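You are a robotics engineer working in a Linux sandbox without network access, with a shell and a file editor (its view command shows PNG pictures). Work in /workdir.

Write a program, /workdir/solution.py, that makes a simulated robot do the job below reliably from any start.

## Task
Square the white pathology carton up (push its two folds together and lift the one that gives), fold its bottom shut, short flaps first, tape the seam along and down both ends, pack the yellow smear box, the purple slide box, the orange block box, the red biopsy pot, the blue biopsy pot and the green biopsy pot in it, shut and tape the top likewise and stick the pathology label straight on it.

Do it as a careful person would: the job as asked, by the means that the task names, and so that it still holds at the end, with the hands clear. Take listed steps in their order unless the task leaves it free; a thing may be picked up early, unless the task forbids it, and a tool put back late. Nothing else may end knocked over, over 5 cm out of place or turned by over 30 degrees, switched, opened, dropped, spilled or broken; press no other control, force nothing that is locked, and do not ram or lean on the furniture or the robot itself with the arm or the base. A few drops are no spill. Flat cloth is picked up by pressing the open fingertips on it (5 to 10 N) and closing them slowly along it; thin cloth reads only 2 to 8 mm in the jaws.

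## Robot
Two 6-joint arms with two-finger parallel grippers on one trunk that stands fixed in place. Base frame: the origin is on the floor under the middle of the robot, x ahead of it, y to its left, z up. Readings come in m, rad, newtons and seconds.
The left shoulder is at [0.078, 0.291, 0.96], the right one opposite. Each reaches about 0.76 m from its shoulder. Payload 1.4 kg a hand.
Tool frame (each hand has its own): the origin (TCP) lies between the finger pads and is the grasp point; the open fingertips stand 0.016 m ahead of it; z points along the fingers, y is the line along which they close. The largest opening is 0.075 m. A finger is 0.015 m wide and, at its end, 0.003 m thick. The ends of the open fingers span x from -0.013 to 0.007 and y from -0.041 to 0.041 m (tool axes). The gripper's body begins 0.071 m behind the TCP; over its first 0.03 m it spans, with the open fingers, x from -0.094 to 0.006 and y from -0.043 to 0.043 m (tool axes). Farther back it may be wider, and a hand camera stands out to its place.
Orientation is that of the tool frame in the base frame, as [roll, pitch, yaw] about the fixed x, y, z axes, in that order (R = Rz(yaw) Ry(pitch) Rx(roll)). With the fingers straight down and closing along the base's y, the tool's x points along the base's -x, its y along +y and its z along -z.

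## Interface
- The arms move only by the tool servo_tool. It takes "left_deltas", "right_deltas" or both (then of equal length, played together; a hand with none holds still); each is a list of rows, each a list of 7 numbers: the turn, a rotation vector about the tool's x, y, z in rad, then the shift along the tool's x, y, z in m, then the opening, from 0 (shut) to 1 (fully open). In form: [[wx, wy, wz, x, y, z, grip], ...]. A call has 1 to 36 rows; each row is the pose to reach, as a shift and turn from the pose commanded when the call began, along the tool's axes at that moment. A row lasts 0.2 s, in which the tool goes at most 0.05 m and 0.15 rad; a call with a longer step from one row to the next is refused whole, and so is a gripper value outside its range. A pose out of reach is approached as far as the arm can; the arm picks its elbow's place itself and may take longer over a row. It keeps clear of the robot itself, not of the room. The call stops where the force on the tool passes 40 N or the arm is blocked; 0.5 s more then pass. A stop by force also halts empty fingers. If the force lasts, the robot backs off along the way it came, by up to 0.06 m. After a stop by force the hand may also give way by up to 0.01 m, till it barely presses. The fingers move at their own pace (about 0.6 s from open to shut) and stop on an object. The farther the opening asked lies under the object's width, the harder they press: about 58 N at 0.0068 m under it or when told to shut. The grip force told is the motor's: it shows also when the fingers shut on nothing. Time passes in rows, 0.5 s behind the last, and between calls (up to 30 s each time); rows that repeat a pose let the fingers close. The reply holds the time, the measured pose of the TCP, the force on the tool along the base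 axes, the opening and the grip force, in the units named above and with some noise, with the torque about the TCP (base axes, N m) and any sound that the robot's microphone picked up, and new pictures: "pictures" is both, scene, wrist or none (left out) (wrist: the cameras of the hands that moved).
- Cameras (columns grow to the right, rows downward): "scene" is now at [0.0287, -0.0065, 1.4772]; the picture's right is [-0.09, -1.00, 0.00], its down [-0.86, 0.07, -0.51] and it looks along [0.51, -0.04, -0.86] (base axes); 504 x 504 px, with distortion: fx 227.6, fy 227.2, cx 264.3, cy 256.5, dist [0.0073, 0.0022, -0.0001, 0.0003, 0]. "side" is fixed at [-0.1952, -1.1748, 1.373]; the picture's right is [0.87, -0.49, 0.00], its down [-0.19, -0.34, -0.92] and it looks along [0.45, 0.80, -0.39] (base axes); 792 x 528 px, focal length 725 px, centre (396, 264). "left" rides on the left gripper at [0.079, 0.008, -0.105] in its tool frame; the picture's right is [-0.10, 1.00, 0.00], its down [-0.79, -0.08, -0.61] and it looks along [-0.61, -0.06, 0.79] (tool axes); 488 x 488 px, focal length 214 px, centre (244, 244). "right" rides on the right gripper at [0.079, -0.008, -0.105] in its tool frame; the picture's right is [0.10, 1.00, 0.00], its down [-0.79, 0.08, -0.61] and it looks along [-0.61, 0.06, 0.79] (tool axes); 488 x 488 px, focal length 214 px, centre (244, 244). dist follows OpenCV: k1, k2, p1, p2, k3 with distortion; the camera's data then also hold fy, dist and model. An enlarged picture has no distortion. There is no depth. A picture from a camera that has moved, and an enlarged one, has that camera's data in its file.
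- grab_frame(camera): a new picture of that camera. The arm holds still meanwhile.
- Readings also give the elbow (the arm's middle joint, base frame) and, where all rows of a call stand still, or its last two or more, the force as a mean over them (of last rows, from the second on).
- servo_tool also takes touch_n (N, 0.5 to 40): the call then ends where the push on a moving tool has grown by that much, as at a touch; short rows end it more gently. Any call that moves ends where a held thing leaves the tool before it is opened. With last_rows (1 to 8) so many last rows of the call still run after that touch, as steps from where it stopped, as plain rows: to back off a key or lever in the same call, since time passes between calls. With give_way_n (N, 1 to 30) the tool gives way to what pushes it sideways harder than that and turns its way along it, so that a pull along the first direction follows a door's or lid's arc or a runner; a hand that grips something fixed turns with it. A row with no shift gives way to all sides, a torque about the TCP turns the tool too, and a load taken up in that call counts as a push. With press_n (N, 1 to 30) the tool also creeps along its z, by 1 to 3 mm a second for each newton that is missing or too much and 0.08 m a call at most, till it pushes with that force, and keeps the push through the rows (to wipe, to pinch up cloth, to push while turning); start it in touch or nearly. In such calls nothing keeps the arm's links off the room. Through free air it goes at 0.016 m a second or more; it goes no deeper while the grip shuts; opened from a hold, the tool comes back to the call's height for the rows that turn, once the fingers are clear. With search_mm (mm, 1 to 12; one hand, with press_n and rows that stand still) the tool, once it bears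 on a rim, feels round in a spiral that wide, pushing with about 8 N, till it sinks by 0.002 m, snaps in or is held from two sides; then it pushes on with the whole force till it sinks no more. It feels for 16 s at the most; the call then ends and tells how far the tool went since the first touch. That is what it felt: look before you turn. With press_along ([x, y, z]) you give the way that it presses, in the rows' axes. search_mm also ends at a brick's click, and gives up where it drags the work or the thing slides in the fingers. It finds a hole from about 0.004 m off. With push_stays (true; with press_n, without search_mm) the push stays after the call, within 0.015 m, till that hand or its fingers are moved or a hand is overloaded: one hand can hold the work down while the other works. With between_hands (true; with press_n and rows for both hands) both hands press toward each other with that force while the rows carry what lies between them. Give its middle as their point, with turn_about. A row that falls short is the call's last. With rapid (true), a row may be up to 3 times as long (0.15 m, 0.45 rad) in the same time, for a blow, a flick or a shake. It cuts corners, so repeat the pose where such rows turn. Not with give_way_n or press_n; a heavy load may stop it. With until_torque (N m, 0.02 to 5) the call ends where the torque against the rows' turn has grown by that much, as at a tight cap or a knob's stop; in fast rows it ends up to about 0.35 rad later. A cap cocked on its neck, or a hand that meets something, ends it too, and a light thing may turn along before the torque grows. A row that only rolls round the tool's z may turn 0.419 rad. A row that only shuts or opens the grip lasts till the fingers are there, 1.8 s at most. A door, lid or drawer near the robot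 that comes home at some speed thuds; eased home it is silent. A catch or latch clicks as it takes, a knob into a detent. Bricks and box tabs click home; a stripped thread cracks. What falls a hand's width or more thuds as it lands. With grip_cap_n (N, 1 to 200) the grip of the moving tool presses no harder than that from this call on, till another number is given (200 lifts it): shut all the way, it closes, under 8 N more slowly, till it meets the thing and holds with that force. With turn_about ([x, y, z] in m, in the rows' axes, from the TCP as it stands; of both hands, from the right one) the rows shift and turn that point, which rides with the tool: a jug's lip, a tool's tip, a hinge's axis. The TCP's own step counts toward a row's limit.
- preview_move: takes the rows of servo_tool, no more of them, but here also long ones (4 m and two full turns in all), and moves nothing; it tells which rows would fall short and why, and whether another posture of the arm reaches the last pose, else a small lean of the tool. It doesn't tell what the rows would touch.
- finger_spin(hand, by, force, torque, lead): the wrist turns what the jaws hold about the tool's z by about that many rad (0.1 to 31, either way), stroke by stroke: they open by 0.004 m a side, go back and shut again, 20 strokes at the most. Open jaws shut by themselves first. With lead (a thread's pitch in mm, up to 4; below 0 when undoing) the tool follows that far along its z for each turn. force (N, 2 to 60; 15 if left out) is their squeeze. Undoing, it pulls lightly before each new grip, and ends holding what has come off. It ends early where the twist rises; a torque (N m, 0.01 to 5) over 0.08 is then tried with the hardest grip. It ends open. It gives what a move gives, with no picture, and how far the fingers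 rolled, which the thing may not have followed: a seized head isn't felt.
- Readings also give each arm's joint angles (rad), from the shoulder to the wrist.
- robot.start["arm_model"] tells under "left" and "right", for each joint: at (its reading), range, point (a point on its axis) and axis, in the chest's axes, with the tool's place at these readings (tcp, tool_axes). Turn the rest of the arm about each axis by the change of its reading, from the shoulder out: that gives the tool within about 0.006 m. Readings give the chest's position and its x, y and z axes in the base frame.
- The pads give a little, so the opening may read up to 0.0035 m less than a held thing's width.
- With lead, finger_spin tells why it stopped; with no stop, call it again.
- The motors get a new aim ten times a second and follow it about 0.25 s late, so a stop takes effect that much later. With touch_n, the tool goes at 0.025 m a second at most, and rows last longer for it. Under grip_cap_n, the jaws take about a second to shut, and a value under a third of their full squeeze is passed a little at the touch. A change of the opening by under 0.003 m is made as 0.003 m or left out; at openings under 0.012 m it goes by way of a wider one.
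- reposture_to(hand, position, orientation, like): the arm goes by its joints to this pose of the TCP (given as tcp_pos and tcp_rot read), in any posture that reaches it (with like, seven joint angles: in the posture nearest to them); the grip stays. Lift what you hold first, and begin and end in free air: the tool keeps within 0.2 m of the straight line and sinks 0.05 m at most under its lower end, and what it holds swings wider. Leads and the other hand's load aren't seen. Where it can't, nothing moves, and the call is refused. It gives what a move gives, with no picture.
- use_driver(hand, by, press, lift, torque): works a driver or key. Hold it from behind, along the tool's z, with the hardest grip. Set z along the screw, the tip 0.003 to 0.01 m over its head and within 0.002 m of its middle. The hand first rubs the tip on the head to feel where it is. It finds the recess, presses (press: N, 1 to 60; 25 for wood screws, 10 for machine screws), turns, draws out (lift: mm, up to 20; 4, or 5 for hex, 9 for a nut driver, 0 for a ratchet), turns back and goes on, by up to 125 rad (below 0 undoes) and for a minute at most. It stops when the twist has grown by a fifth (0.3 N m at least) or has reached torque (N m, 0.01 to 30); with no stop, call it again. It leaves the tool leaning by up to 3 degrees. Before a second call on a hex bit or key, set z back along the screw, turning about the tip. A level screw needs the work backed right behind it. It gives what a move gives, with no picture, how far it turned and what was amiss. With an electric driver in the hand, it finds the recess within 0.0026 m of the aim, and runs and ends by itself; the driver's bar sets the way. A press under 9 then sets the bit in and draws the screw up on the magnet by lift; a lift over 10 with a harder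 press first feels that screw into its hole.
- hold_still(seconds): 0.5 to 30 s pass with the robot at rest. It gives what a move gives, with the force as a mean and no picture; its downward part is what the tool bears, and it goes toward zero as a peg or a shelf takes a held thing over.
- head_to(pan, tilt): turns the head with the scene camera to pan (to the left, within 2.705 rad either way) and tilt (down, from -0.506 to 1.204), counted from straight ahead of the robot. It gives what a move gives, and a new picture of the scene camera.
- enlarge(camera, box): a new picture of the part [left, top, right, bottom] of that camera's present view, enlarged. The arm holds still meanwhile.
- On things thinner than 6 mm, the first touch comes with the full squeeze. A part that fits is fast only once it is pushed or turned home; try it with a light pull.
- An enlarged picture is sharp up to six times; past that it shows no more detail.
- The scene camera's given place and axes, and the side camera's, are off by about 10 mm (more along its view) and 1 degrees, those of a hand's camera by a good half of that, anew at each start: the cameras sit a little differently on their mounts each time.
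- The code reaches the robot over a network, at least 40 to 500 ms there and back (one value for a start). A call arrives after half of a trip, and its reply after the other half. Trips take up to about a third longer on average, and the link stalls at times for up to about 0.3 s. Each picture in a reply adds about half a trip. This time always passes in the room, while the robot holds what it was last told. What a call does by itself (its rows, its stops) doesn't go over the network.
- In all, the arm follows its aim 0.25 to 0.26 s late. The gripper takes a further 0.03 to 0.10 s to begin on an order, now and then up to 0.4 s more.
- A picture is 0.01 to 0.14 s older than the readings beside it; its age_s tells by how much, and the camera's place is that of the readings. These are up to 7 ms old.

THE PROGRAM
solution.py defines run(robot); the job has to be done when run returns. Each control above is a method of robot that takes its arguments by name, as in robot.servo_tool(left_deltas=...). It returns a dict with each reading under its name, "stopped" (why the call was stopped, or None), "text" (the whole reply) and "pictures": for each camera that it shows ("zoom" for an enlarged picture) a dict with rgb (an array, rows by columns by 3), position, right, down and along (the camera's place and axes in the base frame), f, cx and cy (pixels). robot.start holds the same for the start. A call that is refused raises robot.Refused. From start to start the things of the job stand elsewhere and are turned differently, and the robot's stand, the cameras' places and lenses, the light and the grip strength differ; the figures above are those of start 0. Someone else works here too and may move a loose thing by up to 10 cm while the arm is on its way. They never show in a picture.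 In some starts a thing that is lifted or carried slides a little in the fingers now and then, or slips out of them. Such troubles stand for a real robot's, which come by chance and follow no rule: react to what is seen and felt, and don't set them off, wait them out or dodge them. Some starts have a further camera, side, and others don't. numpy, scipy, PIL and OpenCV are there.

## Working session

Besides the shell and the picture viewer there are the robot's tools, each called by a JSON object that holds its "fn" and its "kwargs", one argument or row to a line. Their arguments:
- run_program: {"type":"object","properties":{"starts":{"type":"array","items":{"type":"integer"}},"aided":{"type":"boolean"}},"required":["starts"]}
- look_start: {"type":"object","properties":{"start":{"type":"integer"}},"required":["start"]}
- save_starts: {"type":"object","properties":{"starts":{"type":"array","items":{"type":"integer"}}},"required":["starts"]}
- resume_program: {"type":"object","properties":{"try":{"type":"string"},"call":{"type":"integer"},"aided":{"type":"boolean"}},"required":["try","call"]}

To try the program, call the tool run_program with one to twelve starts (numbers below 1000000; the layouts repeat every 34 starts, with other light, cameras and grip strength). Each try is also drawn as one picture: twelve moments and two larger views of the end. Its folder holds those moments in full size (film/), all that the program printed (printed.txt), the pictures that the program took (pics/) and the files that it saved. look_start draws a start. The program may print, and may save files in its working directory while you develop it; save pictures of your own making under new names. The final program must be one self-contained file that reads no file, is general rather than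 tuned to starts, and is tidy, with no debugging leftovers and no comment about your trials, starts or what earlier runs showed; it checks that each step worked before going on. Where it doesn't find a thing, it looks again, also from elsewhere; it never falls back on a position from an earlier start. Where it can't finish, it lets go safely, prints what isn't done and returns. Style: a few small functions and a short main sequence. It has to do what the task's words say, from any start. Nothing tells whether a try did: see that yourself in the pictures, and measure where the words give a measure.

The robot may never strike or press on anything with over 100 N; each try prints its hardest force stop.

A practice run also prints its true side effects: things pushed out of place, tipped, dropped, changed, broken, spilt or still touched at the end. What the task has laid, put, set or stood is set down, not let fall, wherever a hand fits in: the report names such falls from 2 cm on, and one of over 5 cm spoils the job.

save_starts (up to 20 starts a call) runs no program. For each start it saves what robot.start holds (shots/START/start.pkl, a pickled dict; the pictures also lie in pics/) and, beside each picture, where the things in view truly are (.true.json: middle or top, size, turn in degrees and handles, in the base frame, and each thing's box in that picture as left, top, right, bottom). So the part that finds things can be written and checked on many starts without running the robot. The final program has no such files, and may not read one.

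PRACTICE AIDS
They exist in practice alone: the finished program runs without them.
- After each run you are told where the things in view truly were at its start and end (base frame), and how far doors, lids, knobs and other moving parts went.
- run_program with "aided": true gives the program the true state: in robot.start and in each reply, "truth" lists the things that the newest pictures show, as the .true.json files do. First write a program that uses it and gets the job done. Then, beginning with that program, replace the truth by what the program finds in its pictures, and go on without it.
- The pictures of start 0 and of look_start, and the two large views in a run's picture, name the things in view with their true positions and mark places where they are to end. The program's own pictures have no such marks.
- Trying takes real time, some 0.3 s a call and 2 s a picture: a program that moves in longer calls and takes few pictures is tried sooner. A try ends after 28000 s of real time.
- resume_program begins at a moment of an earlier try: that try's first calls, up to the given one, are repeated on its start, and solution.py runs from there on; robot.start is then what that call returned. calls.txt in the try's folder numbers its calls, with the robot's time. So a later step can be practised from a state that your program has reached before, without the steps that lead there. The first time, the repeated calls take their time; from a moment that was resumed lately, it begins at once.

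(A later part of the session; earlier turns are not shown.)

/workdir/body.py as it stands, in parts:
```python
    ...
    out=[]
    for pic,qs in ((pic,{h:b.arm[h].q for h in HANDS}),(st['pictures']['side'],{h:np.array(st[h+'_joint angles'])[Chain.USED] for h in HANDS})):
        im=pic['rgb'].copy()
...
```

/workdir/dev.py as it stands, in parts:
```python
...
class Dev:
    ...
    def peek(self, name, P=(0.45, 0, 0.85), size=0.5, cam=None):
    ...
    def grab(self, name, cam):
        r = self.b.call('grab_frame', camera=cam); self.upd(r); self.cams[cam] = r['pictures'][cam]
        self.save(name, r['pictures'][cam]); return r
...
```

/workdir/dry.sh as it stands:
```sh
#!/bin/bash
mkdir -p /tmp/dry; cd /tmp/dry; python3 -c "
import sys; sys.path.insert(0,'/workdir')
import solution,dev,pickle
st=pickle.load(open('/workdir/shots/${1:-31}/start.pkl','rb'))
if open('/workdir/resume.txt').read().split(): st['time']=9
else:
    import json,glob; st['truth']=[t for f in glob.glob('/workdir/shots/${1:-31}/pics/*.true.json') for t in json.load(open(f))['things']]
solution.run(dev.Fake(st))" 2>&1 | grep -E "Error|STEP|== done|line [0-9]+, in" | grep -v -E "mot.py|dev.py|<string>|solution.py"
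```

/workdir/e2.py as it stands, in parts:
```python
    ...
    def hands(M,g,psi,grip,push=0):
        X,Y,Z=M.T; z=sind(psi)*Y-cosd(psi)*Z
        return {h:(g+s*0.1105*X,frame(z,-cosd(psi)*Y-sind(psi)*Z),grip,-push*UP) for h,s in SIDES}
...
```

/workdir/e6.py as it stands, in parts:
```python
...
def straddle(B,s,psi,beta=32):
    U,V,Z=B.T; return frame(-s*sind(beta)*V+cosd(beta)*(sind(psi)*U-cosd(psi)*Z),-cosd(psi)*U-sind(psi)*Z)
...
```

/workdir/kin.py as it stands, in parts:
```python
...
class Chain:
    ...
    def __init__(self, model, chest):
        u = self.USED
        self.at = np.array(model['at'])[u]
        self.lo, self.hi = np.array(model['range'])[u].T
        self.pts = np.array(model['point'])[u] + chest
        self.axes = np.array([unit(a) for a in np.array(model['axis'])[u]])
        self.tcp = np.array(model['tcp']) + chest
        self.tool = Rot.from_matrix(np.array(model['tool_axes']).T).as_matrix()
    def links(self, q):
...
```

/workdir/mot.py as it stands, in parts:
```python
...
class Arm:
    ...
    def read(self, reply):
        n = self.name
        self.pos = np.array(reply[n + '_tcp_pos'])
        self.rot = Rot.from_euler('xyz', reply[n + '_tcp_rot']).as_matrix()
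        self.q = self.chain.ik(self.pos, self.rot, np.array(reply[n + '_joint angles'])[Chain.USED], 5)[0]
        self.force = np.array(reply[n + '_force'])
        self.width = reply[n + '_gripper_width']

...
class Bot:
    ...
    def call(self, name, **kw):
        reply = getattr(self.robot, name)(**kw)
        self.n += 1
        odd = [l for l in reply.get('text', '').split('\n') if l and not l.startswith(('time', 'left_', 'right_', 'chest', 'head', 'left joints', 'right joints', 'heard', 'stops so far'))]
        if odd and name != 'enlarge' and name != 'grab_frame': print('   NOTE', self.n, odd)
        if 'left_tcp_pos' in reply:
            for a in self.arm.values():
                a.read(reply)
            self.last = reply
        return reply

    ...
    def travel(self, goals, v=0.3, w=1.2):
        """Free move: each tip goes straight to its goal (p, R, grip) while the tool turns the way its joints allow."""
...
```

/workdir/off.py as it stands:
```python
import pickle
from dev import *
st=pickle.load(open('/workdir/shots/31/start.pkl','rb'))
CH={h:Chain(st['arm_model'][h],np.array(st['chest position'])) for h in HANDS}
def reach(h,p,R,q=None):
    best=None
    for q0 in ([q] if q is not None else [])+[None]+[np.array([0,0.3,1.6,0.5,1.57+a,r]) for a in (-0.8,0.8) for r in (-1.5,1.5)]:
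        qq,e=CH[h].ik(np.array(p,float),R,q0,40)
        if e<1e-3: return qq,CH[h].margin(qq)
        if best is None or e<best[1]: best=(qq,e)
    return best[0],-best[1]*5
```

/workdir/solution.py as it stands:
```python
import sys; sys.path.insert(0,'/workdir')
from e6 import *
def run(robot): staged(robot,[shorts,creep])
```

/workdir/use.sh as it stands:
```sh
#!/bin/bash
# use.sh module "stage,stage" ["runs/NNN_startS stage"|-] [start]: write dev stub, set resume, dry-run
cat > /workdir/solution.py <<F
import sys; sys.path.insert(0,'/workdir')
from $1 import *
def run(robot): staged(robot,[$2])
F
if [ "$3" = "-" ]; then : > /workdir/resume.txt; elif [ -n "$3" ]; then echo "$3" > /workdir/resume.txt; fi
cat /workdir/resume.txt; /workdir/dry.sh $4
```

```bash
cd /workdir
cat lay.py | head -30; python - <<'E'
import json,glob,numpy as np
for n in range(34):
    T={}
    for f in glob.glob(f'/workdir/shots/{n}/pics/*.true.json'):
        j=json.load(open(f)); 
        for t in (j if isinstance(j,list) else j.get('things',j.get('truth',[]))): T[t['name']]=t
    def s(k,key='centre'):
        t=T.get(k); 
        return '-' if t is None else f"({t[key][0]:.2f},{t[key][1]:.2f},{t.get('yaw',0):.0f})"
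    print(n,'C',s('white pathology carton'),'lab',s('pathology label'),'gun',s('red tape gun'),'tray',s('specimen tray'))
print(T.get('pathology label'))
E
```

```text
import json,glob,pickle,numpy as np,cv2
from dev import *
def truth(n):
    T={}
    for f in glob.glob(f'/workdir/shots/{n}/pics/*.true.json'):
        for t in json.load(open(f))['things']: T[t['name'].replace('white pathology carton','C')]=t
    return T
def top_view(pic,z=0.74,x0=0.1,x1=0.95,y0=-0.8,y1=0.7,s=300):
    X,Y=np.meshgrid(np.linspace(x1,x0,int((x1-x0)*s)),np.linspace(y1,y0,int((y1-y0)*s)),indexing='ij')
    uv=project(pic,np.c_[X.ravel(),Y.ravel(),np.full(X.size,z)]).astype(np.float32)
    return cv2.remap(pic['rgb'],uv[:,0].reshape(X.shape),uv[:,1].reshape(X.shape),cv2.INTER_LINEAR)
if __name__=='__main__':
    rows=[]
    for n in range(34):
        T=truth(n); c=T.get('C inside',{}); g=T.get('red tape gun',{}); tr=T.get('specimen tray',{}); l=T.get('pathology label',{})
        f=lambda t,k='centre':('%4d %4d %4d'%(t[k][0]*1000,t[k][1]*1000,t['yaw']) if t else '      -       ')
        print(n,'|',f(c,'top'),'|',f(tr),'|',f(g),'|',f(l))
0 C - lab (0.48,-0.51,-110) gun - tray (0.47,0.30,-172)
1 C (0.45,0.09,-6) lab (0.49,-0.44,-85) gun - tray -
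2 C (0.47,0.02,-79) lab (0.46,-0.51,-99) gun - tray (0.43,0.34,26)
3 C (0.45,0.06,-98) lab (0.49,-0.46,-106) gun - tray -
4 C (0.37,0.01,-93) lab (0.38,-0.58,-61) gun - tray (0.42,0.29,80)
5 C (0.45,0.14,-74) lab (0.45,-0.37,-86) gun - tray (0.44,0.51,147)
6 C (0.45,0.07,-72) lab (0.42,-0.46,-75) gun - tray (0.40,0.37,-12)
7 C (0.50,0.11,-102) lab (0.53,-0.41,-90) gun - tray -
8 C (0.46,-0.01,-104) lab (0.43,-0.54,-106) gun - tray -
9 C (0.48,0.03,-83) lab (0.49,-0.51,-106) gun - tray -
10 C (0.42,-0.00,-95) lab (0.41,-0.51,-73) gun - tray -
11 C (0.46,-0.03,-90) lab (0.46,-0.54,-90) gun - tray -
12 C (0.45,0.15,-88) lab (0.40,-0.43,-73) gun - tray (0.40,0.45,-87)
13 C (0.49,0.01,-106) lab (0.48,-0.51,-101) gun - tray -
14 C (0.47,0.03,-78) lab (0.49,-0.50,-81) gun - tray -
15 C (0.46,0.12,-90) lab (0.46,-0.39,-90) gun - tray (0.48,0.43,-61)
16 C (0.48,-0.02,-103) lab (0.49,-0.57,-73) gun - tray -
17 C (0.51,0.04,-94) lab (0.43,-0.52,-121) gun - tray (0.48,0.33,-124)
18 C (0.50,0.05,-78) lab (0.48,-0.47,-100) gun (0.48,-0.27,-6) tray -
19 C (0.35,0.12,-107) lab (0.31,-0.40,-117) gun - tray -
20 C (0.36,0.17,-90) lab (0.36,-0.34,-90) gun - tray (0.34,0.50,-95)
21 C (0.51,-0.01,-108) lab (0.46,-0.54,-91) gun - tray -
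22 C (0.43,0.01,-86) lab (0.46,-0.53,-91) gun - tray -
23 C (0.52,-0.03,-91) lab (0.49,-0.55,-81) gun - tray (0.53,0.30,-14)
24 C (0.48,0.05,-67) lab (0.40,-0.51,-104) gun - tray -
25 C - lab (0.55,-0.39,-114) gun - tray -
26 C (0.40,0.14,-123) lab (0.40,-0.44,-64) gun - tray (0.37,0.46,-104)
27 C (0.47,0.07,-72) lab (0.49,-0.47,-96) gun - tray -
28 C (0.46,0.05,-84) lab (0.47,-0.45,-107) gun - tray -
29 C (0.51,0.01,-85) lab (0.54,-0.51,-103) gun - tray -
30 C - lab (0.38,-0.41,-72) gun - tray (0.39,0.47,159)
31 C (0.42,-0.03,-77) lab (0.34,-0.57,-72) gun - tray (0.35,0.31,22)
32 C (0.41,0.13,-106) lab (0.40,-0.42,-82) gun - tray -
33 C (0.54,0.07,-123) lab (0.47,-0.43,-120) gun - tray -
{'name': 'pathology label', 'centre': [0.469, -0.428, 0.815], 'size': [0.076, 0.114, 0.0], 'yaw': -120.0, 'tilt': 0, 'foot_top_z': [0.814, 0.816]}
```

```bash
cd /workdir; cat >> e6.py <<'E'
def seelabel(b,d,S):
    a=b.arm['right']; a.tip=np.zeros(3); t=d.T['pathology label']; print(t); P=np.array(t['centre'])
    b.travel({'right':([0.3,-0.15,1.0],Rz(30)@Ry(-15)@DOWN,1)})
    d.peek('lab',P,0.3); b.call('head_to',pan=-0.9,tilt=0.9); d.grab('s','scene'); d.peek('lab',P,0.3,'scene')
    M=Rz(t['yaw']+90)
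    b.travel({'right':(P-0.05*M[:,0]+0.11*UP,M@Ry(-10)@DOWN,1)}); d.grab('w','right')
E
./use.sh e6 "gundown,seelabel" "runs/066_start31 gundown" | tail -3
```

```text
runs/066_start31 gundown
STEP too long right
== done seelabel call 255 t 408.2
```

{"fn": "resume_program", "kwargs": {
  "try": "runs/066_start31",
  "call": 247,
  "aided": true
}}

```text
start 31: the program crashed; ended at 409 s after 1 calls; force stops 0; side effects: none; picture: runs/073_start31/film.png
truly, at the start (base frame, m): white pathology carton middle [0.418, -0.034, 0.742], turned -77.0 degrees; yellow smear box middle [0.347, 0.215, 0.755], turned 24.0 degrees; white pathology carton inside top [0.375, -0.044, 0.818], turned -77.0 degrees; purple slide box middle [0.283, 0.373, 0.759], turned 25.0 degrees; orange block box middle [0.315, 0.294, 0.761], turned 18.0 degrees; red biopsy pot middle [0.371, 0.408, 0.765], turned 22.0 degrees; blue biopsy pot middle [0.403, 0.33, 0.765], turned 22.0 degrees; green biopsy pot middle [0.435, 0.251, 0.765], turned 22.0 degrees; pathology label middle [0.34, -0.571, 0.815], turned -72.0 degrees; specimen tray middle [0.352, 0.309, 0.746], turned 22.0 degrees; white pathology carton left bottom flap middle [0.328, -0.019, 0.748], turned to 0.0 degrees (shut 90.0, open 0.0); white pathology carton front bottom flap middle [0.332, -0.054, 0.742], turned to 0.0 degrees (shut 90.0, open 0.0); white pathology carton left wall middle [0.41, 0.0, 0.748], turned to 2.0 degrees (shut 90.0, open 0.0); white pathology carton back bottom flap middle [0.366, -0.2, 0.751], turned to 0.0 degrees (shut 90.0, open 0.0); white pathology carton back wall middle [0.453, -0.18, 0.751], turned to 178.0 degrees (shut 90.0, open 0.0); white pathology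 carton left top flap middle [0.493, 0.02, 0.748], turned to 0.0 degrees (shut 90.0, open 0.0)
truly, at the end (base frame, m): white pathology carton middle [0.369, -0.036, 0.866], turned -66.0 degrees; yellow smear box middle [0.347, 0.215, 0.755], turned 24.0 degrees; white pathology carton inside top [0.439, -0.005, 0.911], turned -66.0 degrees; purple slide box middle [0.283, 0.373, 0.759], turned 25.0 degrees; orange block box middle [0.315, 0.294, 0.761], turned 18.0 degrees; red biopsy pot middle [0.371, 0.408, 0.765], turned 22.0 degrees; blue biopsy pot middle [0.403, 0.33, 0.765], turned 22.0 degrees; green biopsy pot middle [0.435, 0.251, 0.765], turned 22.0 degrees; pathology label middle [0.34, -0.571, 0.815], turned -72.0 degrees; red tape gun middle [0.366, -0.361, 0.769], turned 59.0 degrees; label feeder middle [0.365, -0.564, 0.777], turned -72.0 degrees; pink patient top middle [0.607, -0.603, 0.784], its own corners (two of the hem, then the upper outer ends) [[0.616, -0.697, 0.744], [0.588, -0.593, 0.742], [0.736, -0.684, 0.752], [0.548, -0.672, 0.741]], the middle of its top edge [0.64, -0.493, 0.744], 12% lying open; white pathology carton right wall middle [0.486, -0.11, 0.866], turned to 87.6 degrees (shut 90.0, open 0.0); white pathology carton right top flap middle [0.485, -0.111, 0.782], turned to -0.0 degrees (shut 90.0, open 0.0); white pathology carton right bottom flap middle [0.472, -0.075, 0.91], turned to 95.2 degrees (shut 90.0, open 0.0); white pathology carton front top flap middle [0.369, -0.036, 0.778], turned to 0.4 degrees (shut 90.0, open 0.0)
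truly, parts that move: white pathology carton left bottom flap turns from 90 (shut) to 0 (open) degrees: 0 at the start, 0 to 0 on the way, 0 at the end; white pathology carton front bottom flap turns from 90 (shut) to 0 (open) degrees: 0 at the start, 0 to 0 on the way, 0 at the end; white pathology carton left wall turns from 90 (shut) to 0 (open) degrees: 2 at the start, 2 to 2 on the way, 2 at the end; white pathology carton back bottom flap turns from 90 (shut) to 0 (open) degrees: 0 at the start, 0 to 0 on the way, 0 at the end; white pathology carton back wall turns from 90 (shut) to 0 (open) degrees: 178 at the start, 178 to 178 on the way, 178 at the end; white pathology carton left top flap turns from 90 (shut) to 0 (open) degrees: 0 at the start, 0 to 0 on the way, 0 at the end; white pathology carton right wall turns from 90 (shut) to 0 (open) degrees: 87.6 at the start, 87.6 to 87.6 on the way, 87.6 at the end; white pathology carton right top flap turns from 90 (shut) to 0 (open) degrees: -0 at the start, -0 to -0 on the way, -0 at the end
{'name': 'pathology label', 'centre': [0.34, -0.571, 0.815], 'size': [0.076, 0.114, 0.0], 'yaw': -72.0, 'tilt': 0, 'foot_top_z': [0.814, 0.816]}
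Traceback (most recent call last):
  File "solution.py", line 3, in run
    def run(robot): staged(robot,[gundown,seelabel])
                    ~~~~~~^^^^^^^^^^^^^^^^^^^^^^^^^^
  File "/workdir/dev.py", line 70, in staged
    f(b, d, S)
    ~^^^^^^^^^
  File "/workdir/e6.py", line 32, in seelabel
    b.travel({'right':([0.3,-0.15,1.0],Rz(30)@Ry(-15)@DOWN,1)})
    ~~~~~~~~^^^^^^^^^^^^^^^^^^^^^^^^^^^^^^^^^^^^^^^^^^^^^^^^^^^
  File "/workdir/mot.py", line 153, in travel
    return self.play({h: r + r[-1:] for h, r in rows.items()})
           ~~~~~~~~~^^^^^^^^^^^^^^^^^^^^^^^^^^^^^^^^^^^^^^^^^^
  File "/workdir/mot.py", line 109, in play
    reply = self.call('servo_tool', rapid=True, **args, **kw)
  File "/workdir/mot.py", line 81, in call
    reply = getattr(self.robot, name)(**kw)
Refused: row 5 steps farther than a row can; nothing moved
```

```bash
cd /workdir; mkdir -p src; cat > src/a_motion.py <<'E'
"""Squares a flat carton up, shuts and tapes its bottom, packs it, shuts and tapes its top and labels it."""
import cv2
import numpy as np
from scipy.optimize import least_squares
from scipy.spatial.transform import Rotation

HANDS = ('left', 'right')
ENDS = (('left', 1), ('right', -1))
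TABLE = 0.74
Z = np.array([0., 0., 1.])
NO_PUSH = np.zeros(3)


class Trouble(Exception):
    """A step did not work."""


# ---------------------------------------------------------------- geometry

def sind(a):
    return np.sin(np.radians(a))


def cosd(a):
    return np.cos(np.radians(a))


def unit(v):
    return np.asarray(v, float) / np.linalg.norm(v)


def bearing(v):
    return np.degrees(np.arctan2(v[1], v[0]))


def wrap(a, period=360):
    return (a + period / 2) % period - period / 2


def turn(v):
    return Rotation.from_rotvec(v).as_matrix()


def turn_of(R):
    return Rotation.from_matrix(R).as_rotvec()


def yawed(a):
    return turn(np.radians(a) * Z)


def frame(z, x):
    z = unit(z)
    x = unit(x - z * (x @ z))
    return np.column_stack([x, np.cross(z, x), z])


def lean(ahead, side, pitch, tilt=0):
    """Tool frame that points down, pitched toward ahead and tilted toward side, with its camera behind."""
    return frame(sind(pitch) * ahead + cosd(pitch) * (sind(tilt) * side - cosd(tilt) * Z), -ahead)


def beads(*segments):
    """Spheres (x, y, z, radius) along segments (start, end, radius)."""
    rows = [np.r_[p, r] for a, b, r in segments
            for p in np.linspace(a, b, 2 + int(np.linalg.norm(np.subtract(b, a)) / max(r, 0.012)))]
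    return np.array(rows).reshape(-1, 4)


def distance(points, block):
    """Signed distance of points from a block (centre, axes, half sizes)."""
    centre, axes, half = block
    d = np.abs((points - centre) @ axes) - half
    return np.linalg.norm(np.maximum(d, 0), axis=-1) + np.minimum(d.max(-1), 0)


# ---------------------------------------------------------------- arms

class Chain:
    """Kinematics of one arm."""
    USED = [0, 1, 3, 4, 5, 6]

    def __init__(self, model, chest):
        self.zero = np.array(model['at'])[self.USED]
        self.low, self.high = np.array(model['range'])[self.USED].T
        self.points = np.array(model['point'])[self.USED] + chest
        self.axes = np.array([unit(a) for a in np.array(model['axis'])[self.USED]])
        self.cross = np.array([np.cross(np.eye(3), a) for a in self.axes])
        self.tcp = np.array(model['tcp']) + chest
        self.tool = Rotation.from_matrix(np.array(model['tool_axes']).T).as_matrix()

    def links(self, q):
        """Tool place and frame, joint places and joint axes, for one posture or many."""
        d = (np.asarray(q) - self.zero)[..., None, None]
        turns = np.eye(3) + np.sin(d) * self.cross + (1 - np.cos(d)) * (self.cross @ self.cross)
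        R, t = np.broadcast_to(np.eye(3), d.shape[:-3] + (3, 3)), 0
        points, axes = [], []
        for k, (p, a) in enumerate(zip(self.points, self.axes)):
            points.append(R @ p + t)
            axes.append(R @ a)
            R = R @ turns[..., k, :, :]
            t = points[-1] - R @ p
        return R @ self.tcp + t, R @ self.tool, np.stack(points, -2), np.stack(axes, -2)

    def pose(self, q):
        return self.links(q)[:2]

    def jacobian(self, q):
        p, _, points, axes = self.links(q)
        return np.vstack([np.cross(axes, p - points).T, axes.T])

    def near(self, p, R, q, rounds=40):
        """The posture next to q that comes nearest to the pose, and by how much it misses."""
        for _ in range(rounds):
            p0, R0, points, axes = self.links(q)
            miss = np.r_[p - p0, 0.2 * turn_of(R @ R0.T)]
            if np.linalg.norm(miss) < 1e-5:
                break
            J = np.vstack([np.cross(axes, p0 - points).T, 0.2 * axes.T])
            step = J.T @ np.linalg.solve(J @ J.T + 1e-4 * np.eye(6), miss)
            q = np.clip(q + step * min(1, 0.4 / np.abs(step).max()), self.low, self.high)
        return q, np.linalg.norm(miss)

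    def solve(self, p, R):
        """A posture for the pose, or None."""
        facing = np.radians(bearing(p - R @ [0.044, 0, 0.15] - self.points[0])) * self.axes[0][2]
        for roll in (0, -1.6, 1.6):
            q, miss = self.near(p, R, np.array([facing, 0.4, 1.4, 0.6, 1.57, roll]), 25)
            if miss < 5e-4:
                return q

    def slack(self, q):
        return np.minimum(q - self.low, self.high - q).min()


class Arm:
    """One arm: where its tip is wanted, how hard it is to push, and the command that makes the soft joints do so."""
    STIFFNESS = np.array([80., 80., 80., 10., 10., 10.])
    FRICTION = np.array([0.005, 0.015, 0.016, 0.02, 0.019, 0.017])
    PALM = beads(*[((x, -0.028, -0.086), (x, 0.028, -0.086), 0.017) for x in (-0.079, -0.044, -0.009)],
                 ((-0.044, 0, -0.125), (-0.044, 0, -0.17), 0.036),
                 ((0.085, 0, -0.108), (0.085, 0, -0.108), 0.022), ((0.085, 0, -0.108), (-0.01, 0, -0.14), 0.008))
    FINGER = beads(((0.004, 0.001, 0.014), (0.002, 0.007, -0.015), 0.003), ((0.002, 0.007, -0.015), (-0.004, 0.015, -0.06), 0.009),
                   ((-0.011, 0.001, 0.014), (-0.036, 0.005, -0.017), 0.003), ((-0.036, 0.005, -0.017), (-0.083, 0.008, -0.056), 0.006),
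                   ((-0.02, 0.015, -0.035), (-0.055, 0.015, -0.058), 0.01))

    def __init__(self, name, start):
        self.name = name
        self.chain = Chain(start['arm_model'][name], np.array(start['chest position']))
        self.grip = 1.0
        self.tip = np.zeros(3)
        self.drop()
        self.read(start)
        self.restart()

    def read(self, reply):
        self.pos = np.array(reply[self.name + '_tcp_pos'])
        self.rot = Rotation.from_euler('xyz', reply[self.name + '_tcp_rot']).as_matrix()
        self.q = self.chain.near(self.pos, self.rot, np.array(reply[self.name + '_joint angles'])[Chain.USED], 5)[0]
        self.width = reply[self.name + '_gripper_width']

    def restart(self):
        self.p, self.R = self.sent = self.pos, self.rot
        self.wanted = self.asked = self.q
        self.push, self.way, self.bend = NO_PUSH, np.zeros(6), np.zeros(6)

    def take(self, weight, centre, shape):
        self.weight, self.centre, self.cargo = weight, np.asarray(centre, float), shape

    def drop(self):
        self.take(0.0, NO_PUSH, beads())

    @property
    def at(self):
        return self.pos + self.rot @ self.tip

    @property
    def goal(self):
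        return self.p + self.R @ self.tip

    def error(self):
        return np.linalg.norm(self.at - self.goal) + 0.1 * np.linalg.norm(turn_of(self.rot @ self.R.T))

    def posture(self, p, R):
        return self.chain.solve(p - R @ self.tip, R)

    def command(self):
        self.asked = np.clip(self.wanted + self.way * self.FRICTION + self.bend, self.chain.low + 0.01, self.chain.high - 0.01)
        return (*self.chain.pose(self.asked), self.grip)

    def aim(self, q, grip, push):
        self.way = np.where(np.abs(q - self.wanted) > 3e-4, np.sign(q - self.wanted), self.way)
        self.p, self.R = self.chain.pose(q)
        self.wanted, self.grip, self.push = q, grip, push
        lift = self.weight * Z
        twist = np.cross(self.R @ self.centre, lift) + np.cross(self.R @ self.tip, push)
        self.bend = self.chain.jacobian(q).T @ np.r_[push + lift, twist] / self.STIFFNESS
        return self.command()

    def reach(self, p, R, grip, push):
        q, miss = self.chain.near(p - R @ self.tip, R, self.wanted)
        if miss > 0.006:
            raise Trouble(f'the {self.name} hand cannot reach {np.round(p, 3)}')
        return self.aim(q, grip, push)

    def learn(self, normal=None):
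        """Put what is left of the error down to the command; in touch with a face, take the face's place as felt."""
        if normal is not None:
            self.p = self.p + normal * ((self.at - self.goal) @ normal)
            self.wanted = self.chain.near(self.p, self.R, self.wanted)[0]
        error = self.wanted - self.q
        self.sent = self.chain.pose(self.asked - error)
        self.way = np.where(np.abs(error) > 0.15 * self.FRICTION, np.sign(error), self.way)
        return self.command()

    def body(self, q, grip=None):
        """Centres and radii of spheres that cover the hand, its load and the arm; the upper arm's come last."""
        p, R, points, _ = self.chain.links(q)
        finger = self.FINGER + [0, 0.0375 * (self.grip if grip is None else grip), 0, 0]
        hand = np.vstack([finger, finger * [1, -1, 1, 1], self.PALM, self.cargo])
        centres, radii = [p[..., None, :] + hand[:, :3] @ np.swapaxes(R, -1, -2)], [hand[:, 3]]
        for k, count, radius in ((3, 3, 0.046), (2, 7, 0.042), (1, 6, 0.04)):
            t = np.linspace(0, 1, count)[:, None]
            centres.append(points[..., k + 1, None, :] * (1 - t) + points[..., k, None, :] * t)
            radii.append(np.full(count, radius))
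        return np.concatenate(centres, -2), np.concatenate(radii)


class Bot:
    """Both arms, and the things that their free moves go round."""

    def __init__(self, robot):
        self.robot, self.last = robot, robot.start
        self.arm = {h: Arm(h, robot.start) for h in HANDS}
        level = np.eye(3)
        self.things = {'table': ([0.7, 0, TABLE - 0.1], level, [0.53, 1.2, 0.1]),
                       'platform': ([0.03, 0, 0.8], level, [0.13, 0.435, 0.05]),
                       'mast': ([-0.02, 0, 1.2], level, [0.07, 0.07, 0.4])}

    def call(self, name, **arguments):
        reply = getattr(self.robot, name)(**arguments)
        if 'left_tcp_pos' in reply:
            self.last = reply
            for arm in self.arm.values():
                arm.read(reply)
        return reply

    def heard(self, sound):
        return any(line.startswith('heard') and sound in line for line in self.last['text'].split('\n'))

    def play(self, rows, **options):
        """Send rows of commanded poses (p, R, grip), in as many calls as they need."""
        done, total = 0, max(map(len, rows.values()))
        while done < total:
            deltas = {}
            for h, poses in rows.items():
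                p0, R0 = self.arm[h].sent
                deltas[h] = np.array([[*turn_of(R0.T @ R), *(R0.T @ (p - p0)), g] for p, R, g in poses[done:done + 36]])
            n = min(1 + np.argmax(np.r_[np.linalg.norm(d[:-1, :3], axis=1) > 1.8, True]) for d in deltas.values())
            reply = self.call('servo_tool', rapid=True, **{h + '_deltas': d[:n].tolist() for h, d in deltas.items()}, **options)
            done += n
            for h in rows:
                self.arm[h].sent = rows[h][done - 1][:2]
                if reply['stopped']:
                    self.arm[h].restart()
            if reply['stopped']:
                return False
        return True

    def move(self, paths, speed=0.15, spin=0.6, rest=1, **options):
        """paths: hand -> waypoints (p, R, grip, push), None or left out for unchanged, passed in step by the hands."""
        rows = {h: [] for h in paths}
        for k in range(max(map(len, paths.values()))):
            legs, n = {}, 1
            for h, way in paths.items():
                arm = self.arm[h]
                now = (arm.goal, arm.R, arm.grip, arm.push)
                p, R, grip, push = [a if b is None else b for a, b in zip(now, (*way[min(k, len(way) - 1)], None, None, None))]
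                legs[h] = now, p - now[0], turn_of(arm.R.T @ R), grip, push - arm.push
                n = max(n, *(np.linalg.norm(legs[h][i]) / most for i, most in ((1, 0.2 * speed), (2, 0.2 * spin), (4, 2))))
            n = int(np.ceil(n - 1e-6))
            for h, (now, shift, twist, grip, more) in legs.items():
                rows[h] += [self.arm[h].reach(now[0] + shift * t, now[1] @ turn(twist * t), grip, now[3] + more * t)
                            for t in np.arange(1, n + 1) / n]
        return self.play({h: r + r[-1:] * rest for h, r in rows.items()}, **options)

    def go(self, h, p=None, R=None, grip=None, push=None, **options):
        return self.move({h: [(p, R, grip, push)]}, **options)

    def both(self, steps, **options):
        return self.move({h: [step[h] for step in steps] for h in HANDS}, **options)

    def settle(self, *hands, within=0.002, tries=2):
        for _ in range(tries):
            off = [h for h in hands or HANDS if self.arm[h].error() > within]
            if off:
                self.play({h: [self.arm[h].learn()] * 2 for h in off})

    def track(self, steps, speed=0.05, within=0.004, most=8):
        """Pass the steps one by one; what a tip falls short by is added to its push, up to most newtons."""
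        extra = {h: NO_PUSH for h in steps[0]}
        for step in steps:
            for _ in range(3):
                self.move({h: [(p, R, g, push + extra[h])] for h, (p, R, g, push) in step.items()}, speed=speed, rest=0)
                short = {h: self.arm[h].goal - self.arm[h].at for h in step}
                for h in step:
                    more = extra[h] + 180 * short[h]
                    extra[h] = more * most / max(np.linalg.norm(more), most)
                if max(map(np.linalg.norm, short.values())) < within:
                    break

    def clearance(self, h, q, grip=None, but=()):
        """The least gap between an arm in these postures and the things, the other arm and its own shoulder."""
        arm, other = self.arm[h], self.arm[HANDS[h == 'left']]
        centres, radii = arm.body(q, grip)
        gaps = [(distance(centres, block) - radii)[..., :-6].min(-1) for name, block in self.things.items() if name not in but]
        for mine, places, sizes in ((slice(None), *other.body(other.wanted)),
                                    (slice(-16), arm.chain.points[1] - np.outer([0, 0.05, 0.1], Z), 0.035)):
            squares = (centres[..., mine, :] ** 2).sum(-1)[..., None] + (places ** 2).sum(-1) - 2 * centres[..., mine, :] @ places.T
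            gaps.append((np.sqrt(np.abs(squares)) - radii[mine, None] - sizes).min((-1, -2)) - 0.015)
        return np.min(gaps, axis=0)

    def route(self, h, goal, grip, but):
        """Postures from the present one to the goal, by way of others where the straight way is not clear."""
        arm, chance = self.arm[h], np.random.default_rng(0)
        ends = np.array([arm.wanted, goal])
        room = self.clearance(h, ends, grip, but)

        def laid_out(corners):
            return np.vstack([np.linspace(a, b, 2 + int(np.abs(b - a).max() / 0.04))[1:] for a, b in zip(corners, corners[1:])])

        def lack(way):
            needed = np.min([np.abs(way - q).max(1) * 0.08 + r - 0.006 for q, r in zip(ends, room)], axis=0)
            return (np.minimum(needed, 0.03) - self.clearance(h, way, grip, but)).clip(0).sum() * 50

        corners = np.linspace(*ends, 4)
        least = lack(laid_out(corners))
        for _ in range(400):
            if least == 0:
                return laid_out(corners)
            trial = corners.copy()
            trial[1:3] += chance.normal(0, chance.choice([0.08, 0.25]), 6) * chance.choice([[1, 0], [0, 1], [1, 1]])[:, None]
            trial[1:3] = np.clip(trial[1:3], arm.chain.low + 0.08, arm.chain.high - 0.08)
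            cost = lack(laid_out(trial))
            if cost < least:
                corners, least = trial, cost
        raise Trouble(f'the {h} hand finds no free way')

    def travel(self, h, p, R, grip=None, speed=0.35, but=()):
        """Move a hand's tip through free air to a pose."""
        arm = self.arm[h]
        grip = arm.grip if grip is None else grip
        goal = arm.posture(p, R)
        if goal is None:
            raise Trouble(f'the {h} hand cannot reach {np.round(p, 3)}')
        way = np.vstack([arm.wanted, self.route(h, goal, max(grip, arm.grip), but)])
        places, frames = arm.chain.pose(way)
        twists = Rotation.from_matrix(frames[1:] @ frames[:-1].transpose(0, 2, 1)).magnitude()
        lengths = np.max([np.linalg.norm(np.diff(places, axis=0), axis=1), 0.28 * twists, 0.28 * np.abs(np.diff(way, axis=0)).max(1)], axis=0)
        along = np.r_[0, np.cumsum(lengths + 1e-6)]
        n = 2 + int(1.3 * along[-1] / (0.2 * speed))
        t = np.arange(1, n + 1) / n
        marks = along[-1] * (0.5 * t + 0.25 * (1 - np.cos(np.pi * t)))
        rows = [arm.aim(q, grip, NO_PUSH) for q in np.column_stack([np.interp(marks, along, joint) for joint in way.T])]
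        if not self.play({h: rows + rows[-1:]}):
            raise Trouble(f'the {h} hand was stopped on its way')

    def park(self, *hands):
        """Put hands aside, out of the head camera's view of the table."""
        for h, side in ENDS:
            if h in (hands or HANDS):
                self.arm[h].tip = np.zeros(3)
                out = yawed(55 * side)
                self.travel(h, np.array([0.25, 0.57 * side, 1.0]), lean(out[:, 0], out[:, 1], 15))
E
cat > /tmp/t.py <<'E'
import sys,pickle,time; sys.path.insert(0,'/workdir/src'); sys.path.insert(0,'/workdir')
import a_motion as m, numpy as np
from off import CH, st
class R: start=st
b=m.Bot(R); a=b.arm['left']
q=np.array([0.3,0.5,1.2,0.7,1.4,0.5])
print(np.abs(a.chain.pose(q)[0]-CH['left'].fk(q)[0]).max(), a.chain.low,a.chain.high,a.chain.axes[0]); print(a.chain.links(np.array([0,0.3,1.6,0.5,1.57,0]))[2].round(3), a.chain.pose(np.array([0,0.3,1.6,0.5,1.57,0])))
Q=np.tile(q,(50,1)); t=time.time(); b.clearance('left',Q); print(time.time()-t, a.body(q)[0].shape)
# run071 clash pose
from e6 import straddle
B=m.yawed(24); U,V,Z=B.T; top=np.array([0.439,-0.005,0.917]); G=top-0.058*U-0.018*Z; a.tip=np.array([-0.003,0.0375,0.016])
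for p,psi in ((G+0.05*Z-0.02*U+0.143*V,55),(G+0.128*V,62),(G+0.113*V,62)):
    t=time.time(); q=a.posture(p,straddle(B,1,psi)); c,r=a.body(q)
    print(q.round(2),b.clearance('left',q),[(k,round((m.distance(c,v)-r)[:-6].min(),3)) for k,v in b.things.items()],time.time()-t)
E
python /tmp/t.py; sed -n '/^25[0-3] /p' runs/071_start31/calls.txt
```

```text
2.220446049250313e-16 [-2.583 -1.536  0.035 -1.536  0.035 -2.059] [3.019 2.059 3.054 1.536 3.107 2.059] [ 0.  0. -1.]
[[0.06  0.3   0.919]
 [0.08  0.3   0.96 ]
 [0.158 0.3   1.212]
 [0.409 0.3   1.19 ]
 [0.488 0.3   1.162]
 [0.483 0.3   1.109]] (array([0.539, 0.3  , 0.983]), array([[-0.737,  0.001,  0.675],
       [ 0.   ,  1.   , -0.001],
       [-0.675, -0.001, -0.737]]))
0.016821861267089844 (98, 3)
[ 1.04 -0.35  2.48  0.12  2.26  0.83] -0.005950211145907476 [('table', np.float64(0.187)), ('platform', np.float64(0.077)), ('mast', np.float64(0.08))] 0.0023696422576904297
[ 1.03 -0.12  2.64 -0.38  2.32  0.69] -0.007319469865471625 [('table', np.float64(0.118)), ('platform', np.float64(0.015)), ('mast', np.float64(0.082))] 0.0018641948699951172
[ 1.04 -0.06  2.59 -0.38  2.32  0.69] -0.019357696447715983 [('table', np.float64(0.118)), ('platform', np.float64(0.019)), ('mast', np.float64(0.08))] 0.0018398761749267578
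250 412.3 s enlarge
251 416.1 s servo_tool
252 417.6 s servo_tool
253 420.4 s servo_tool
```

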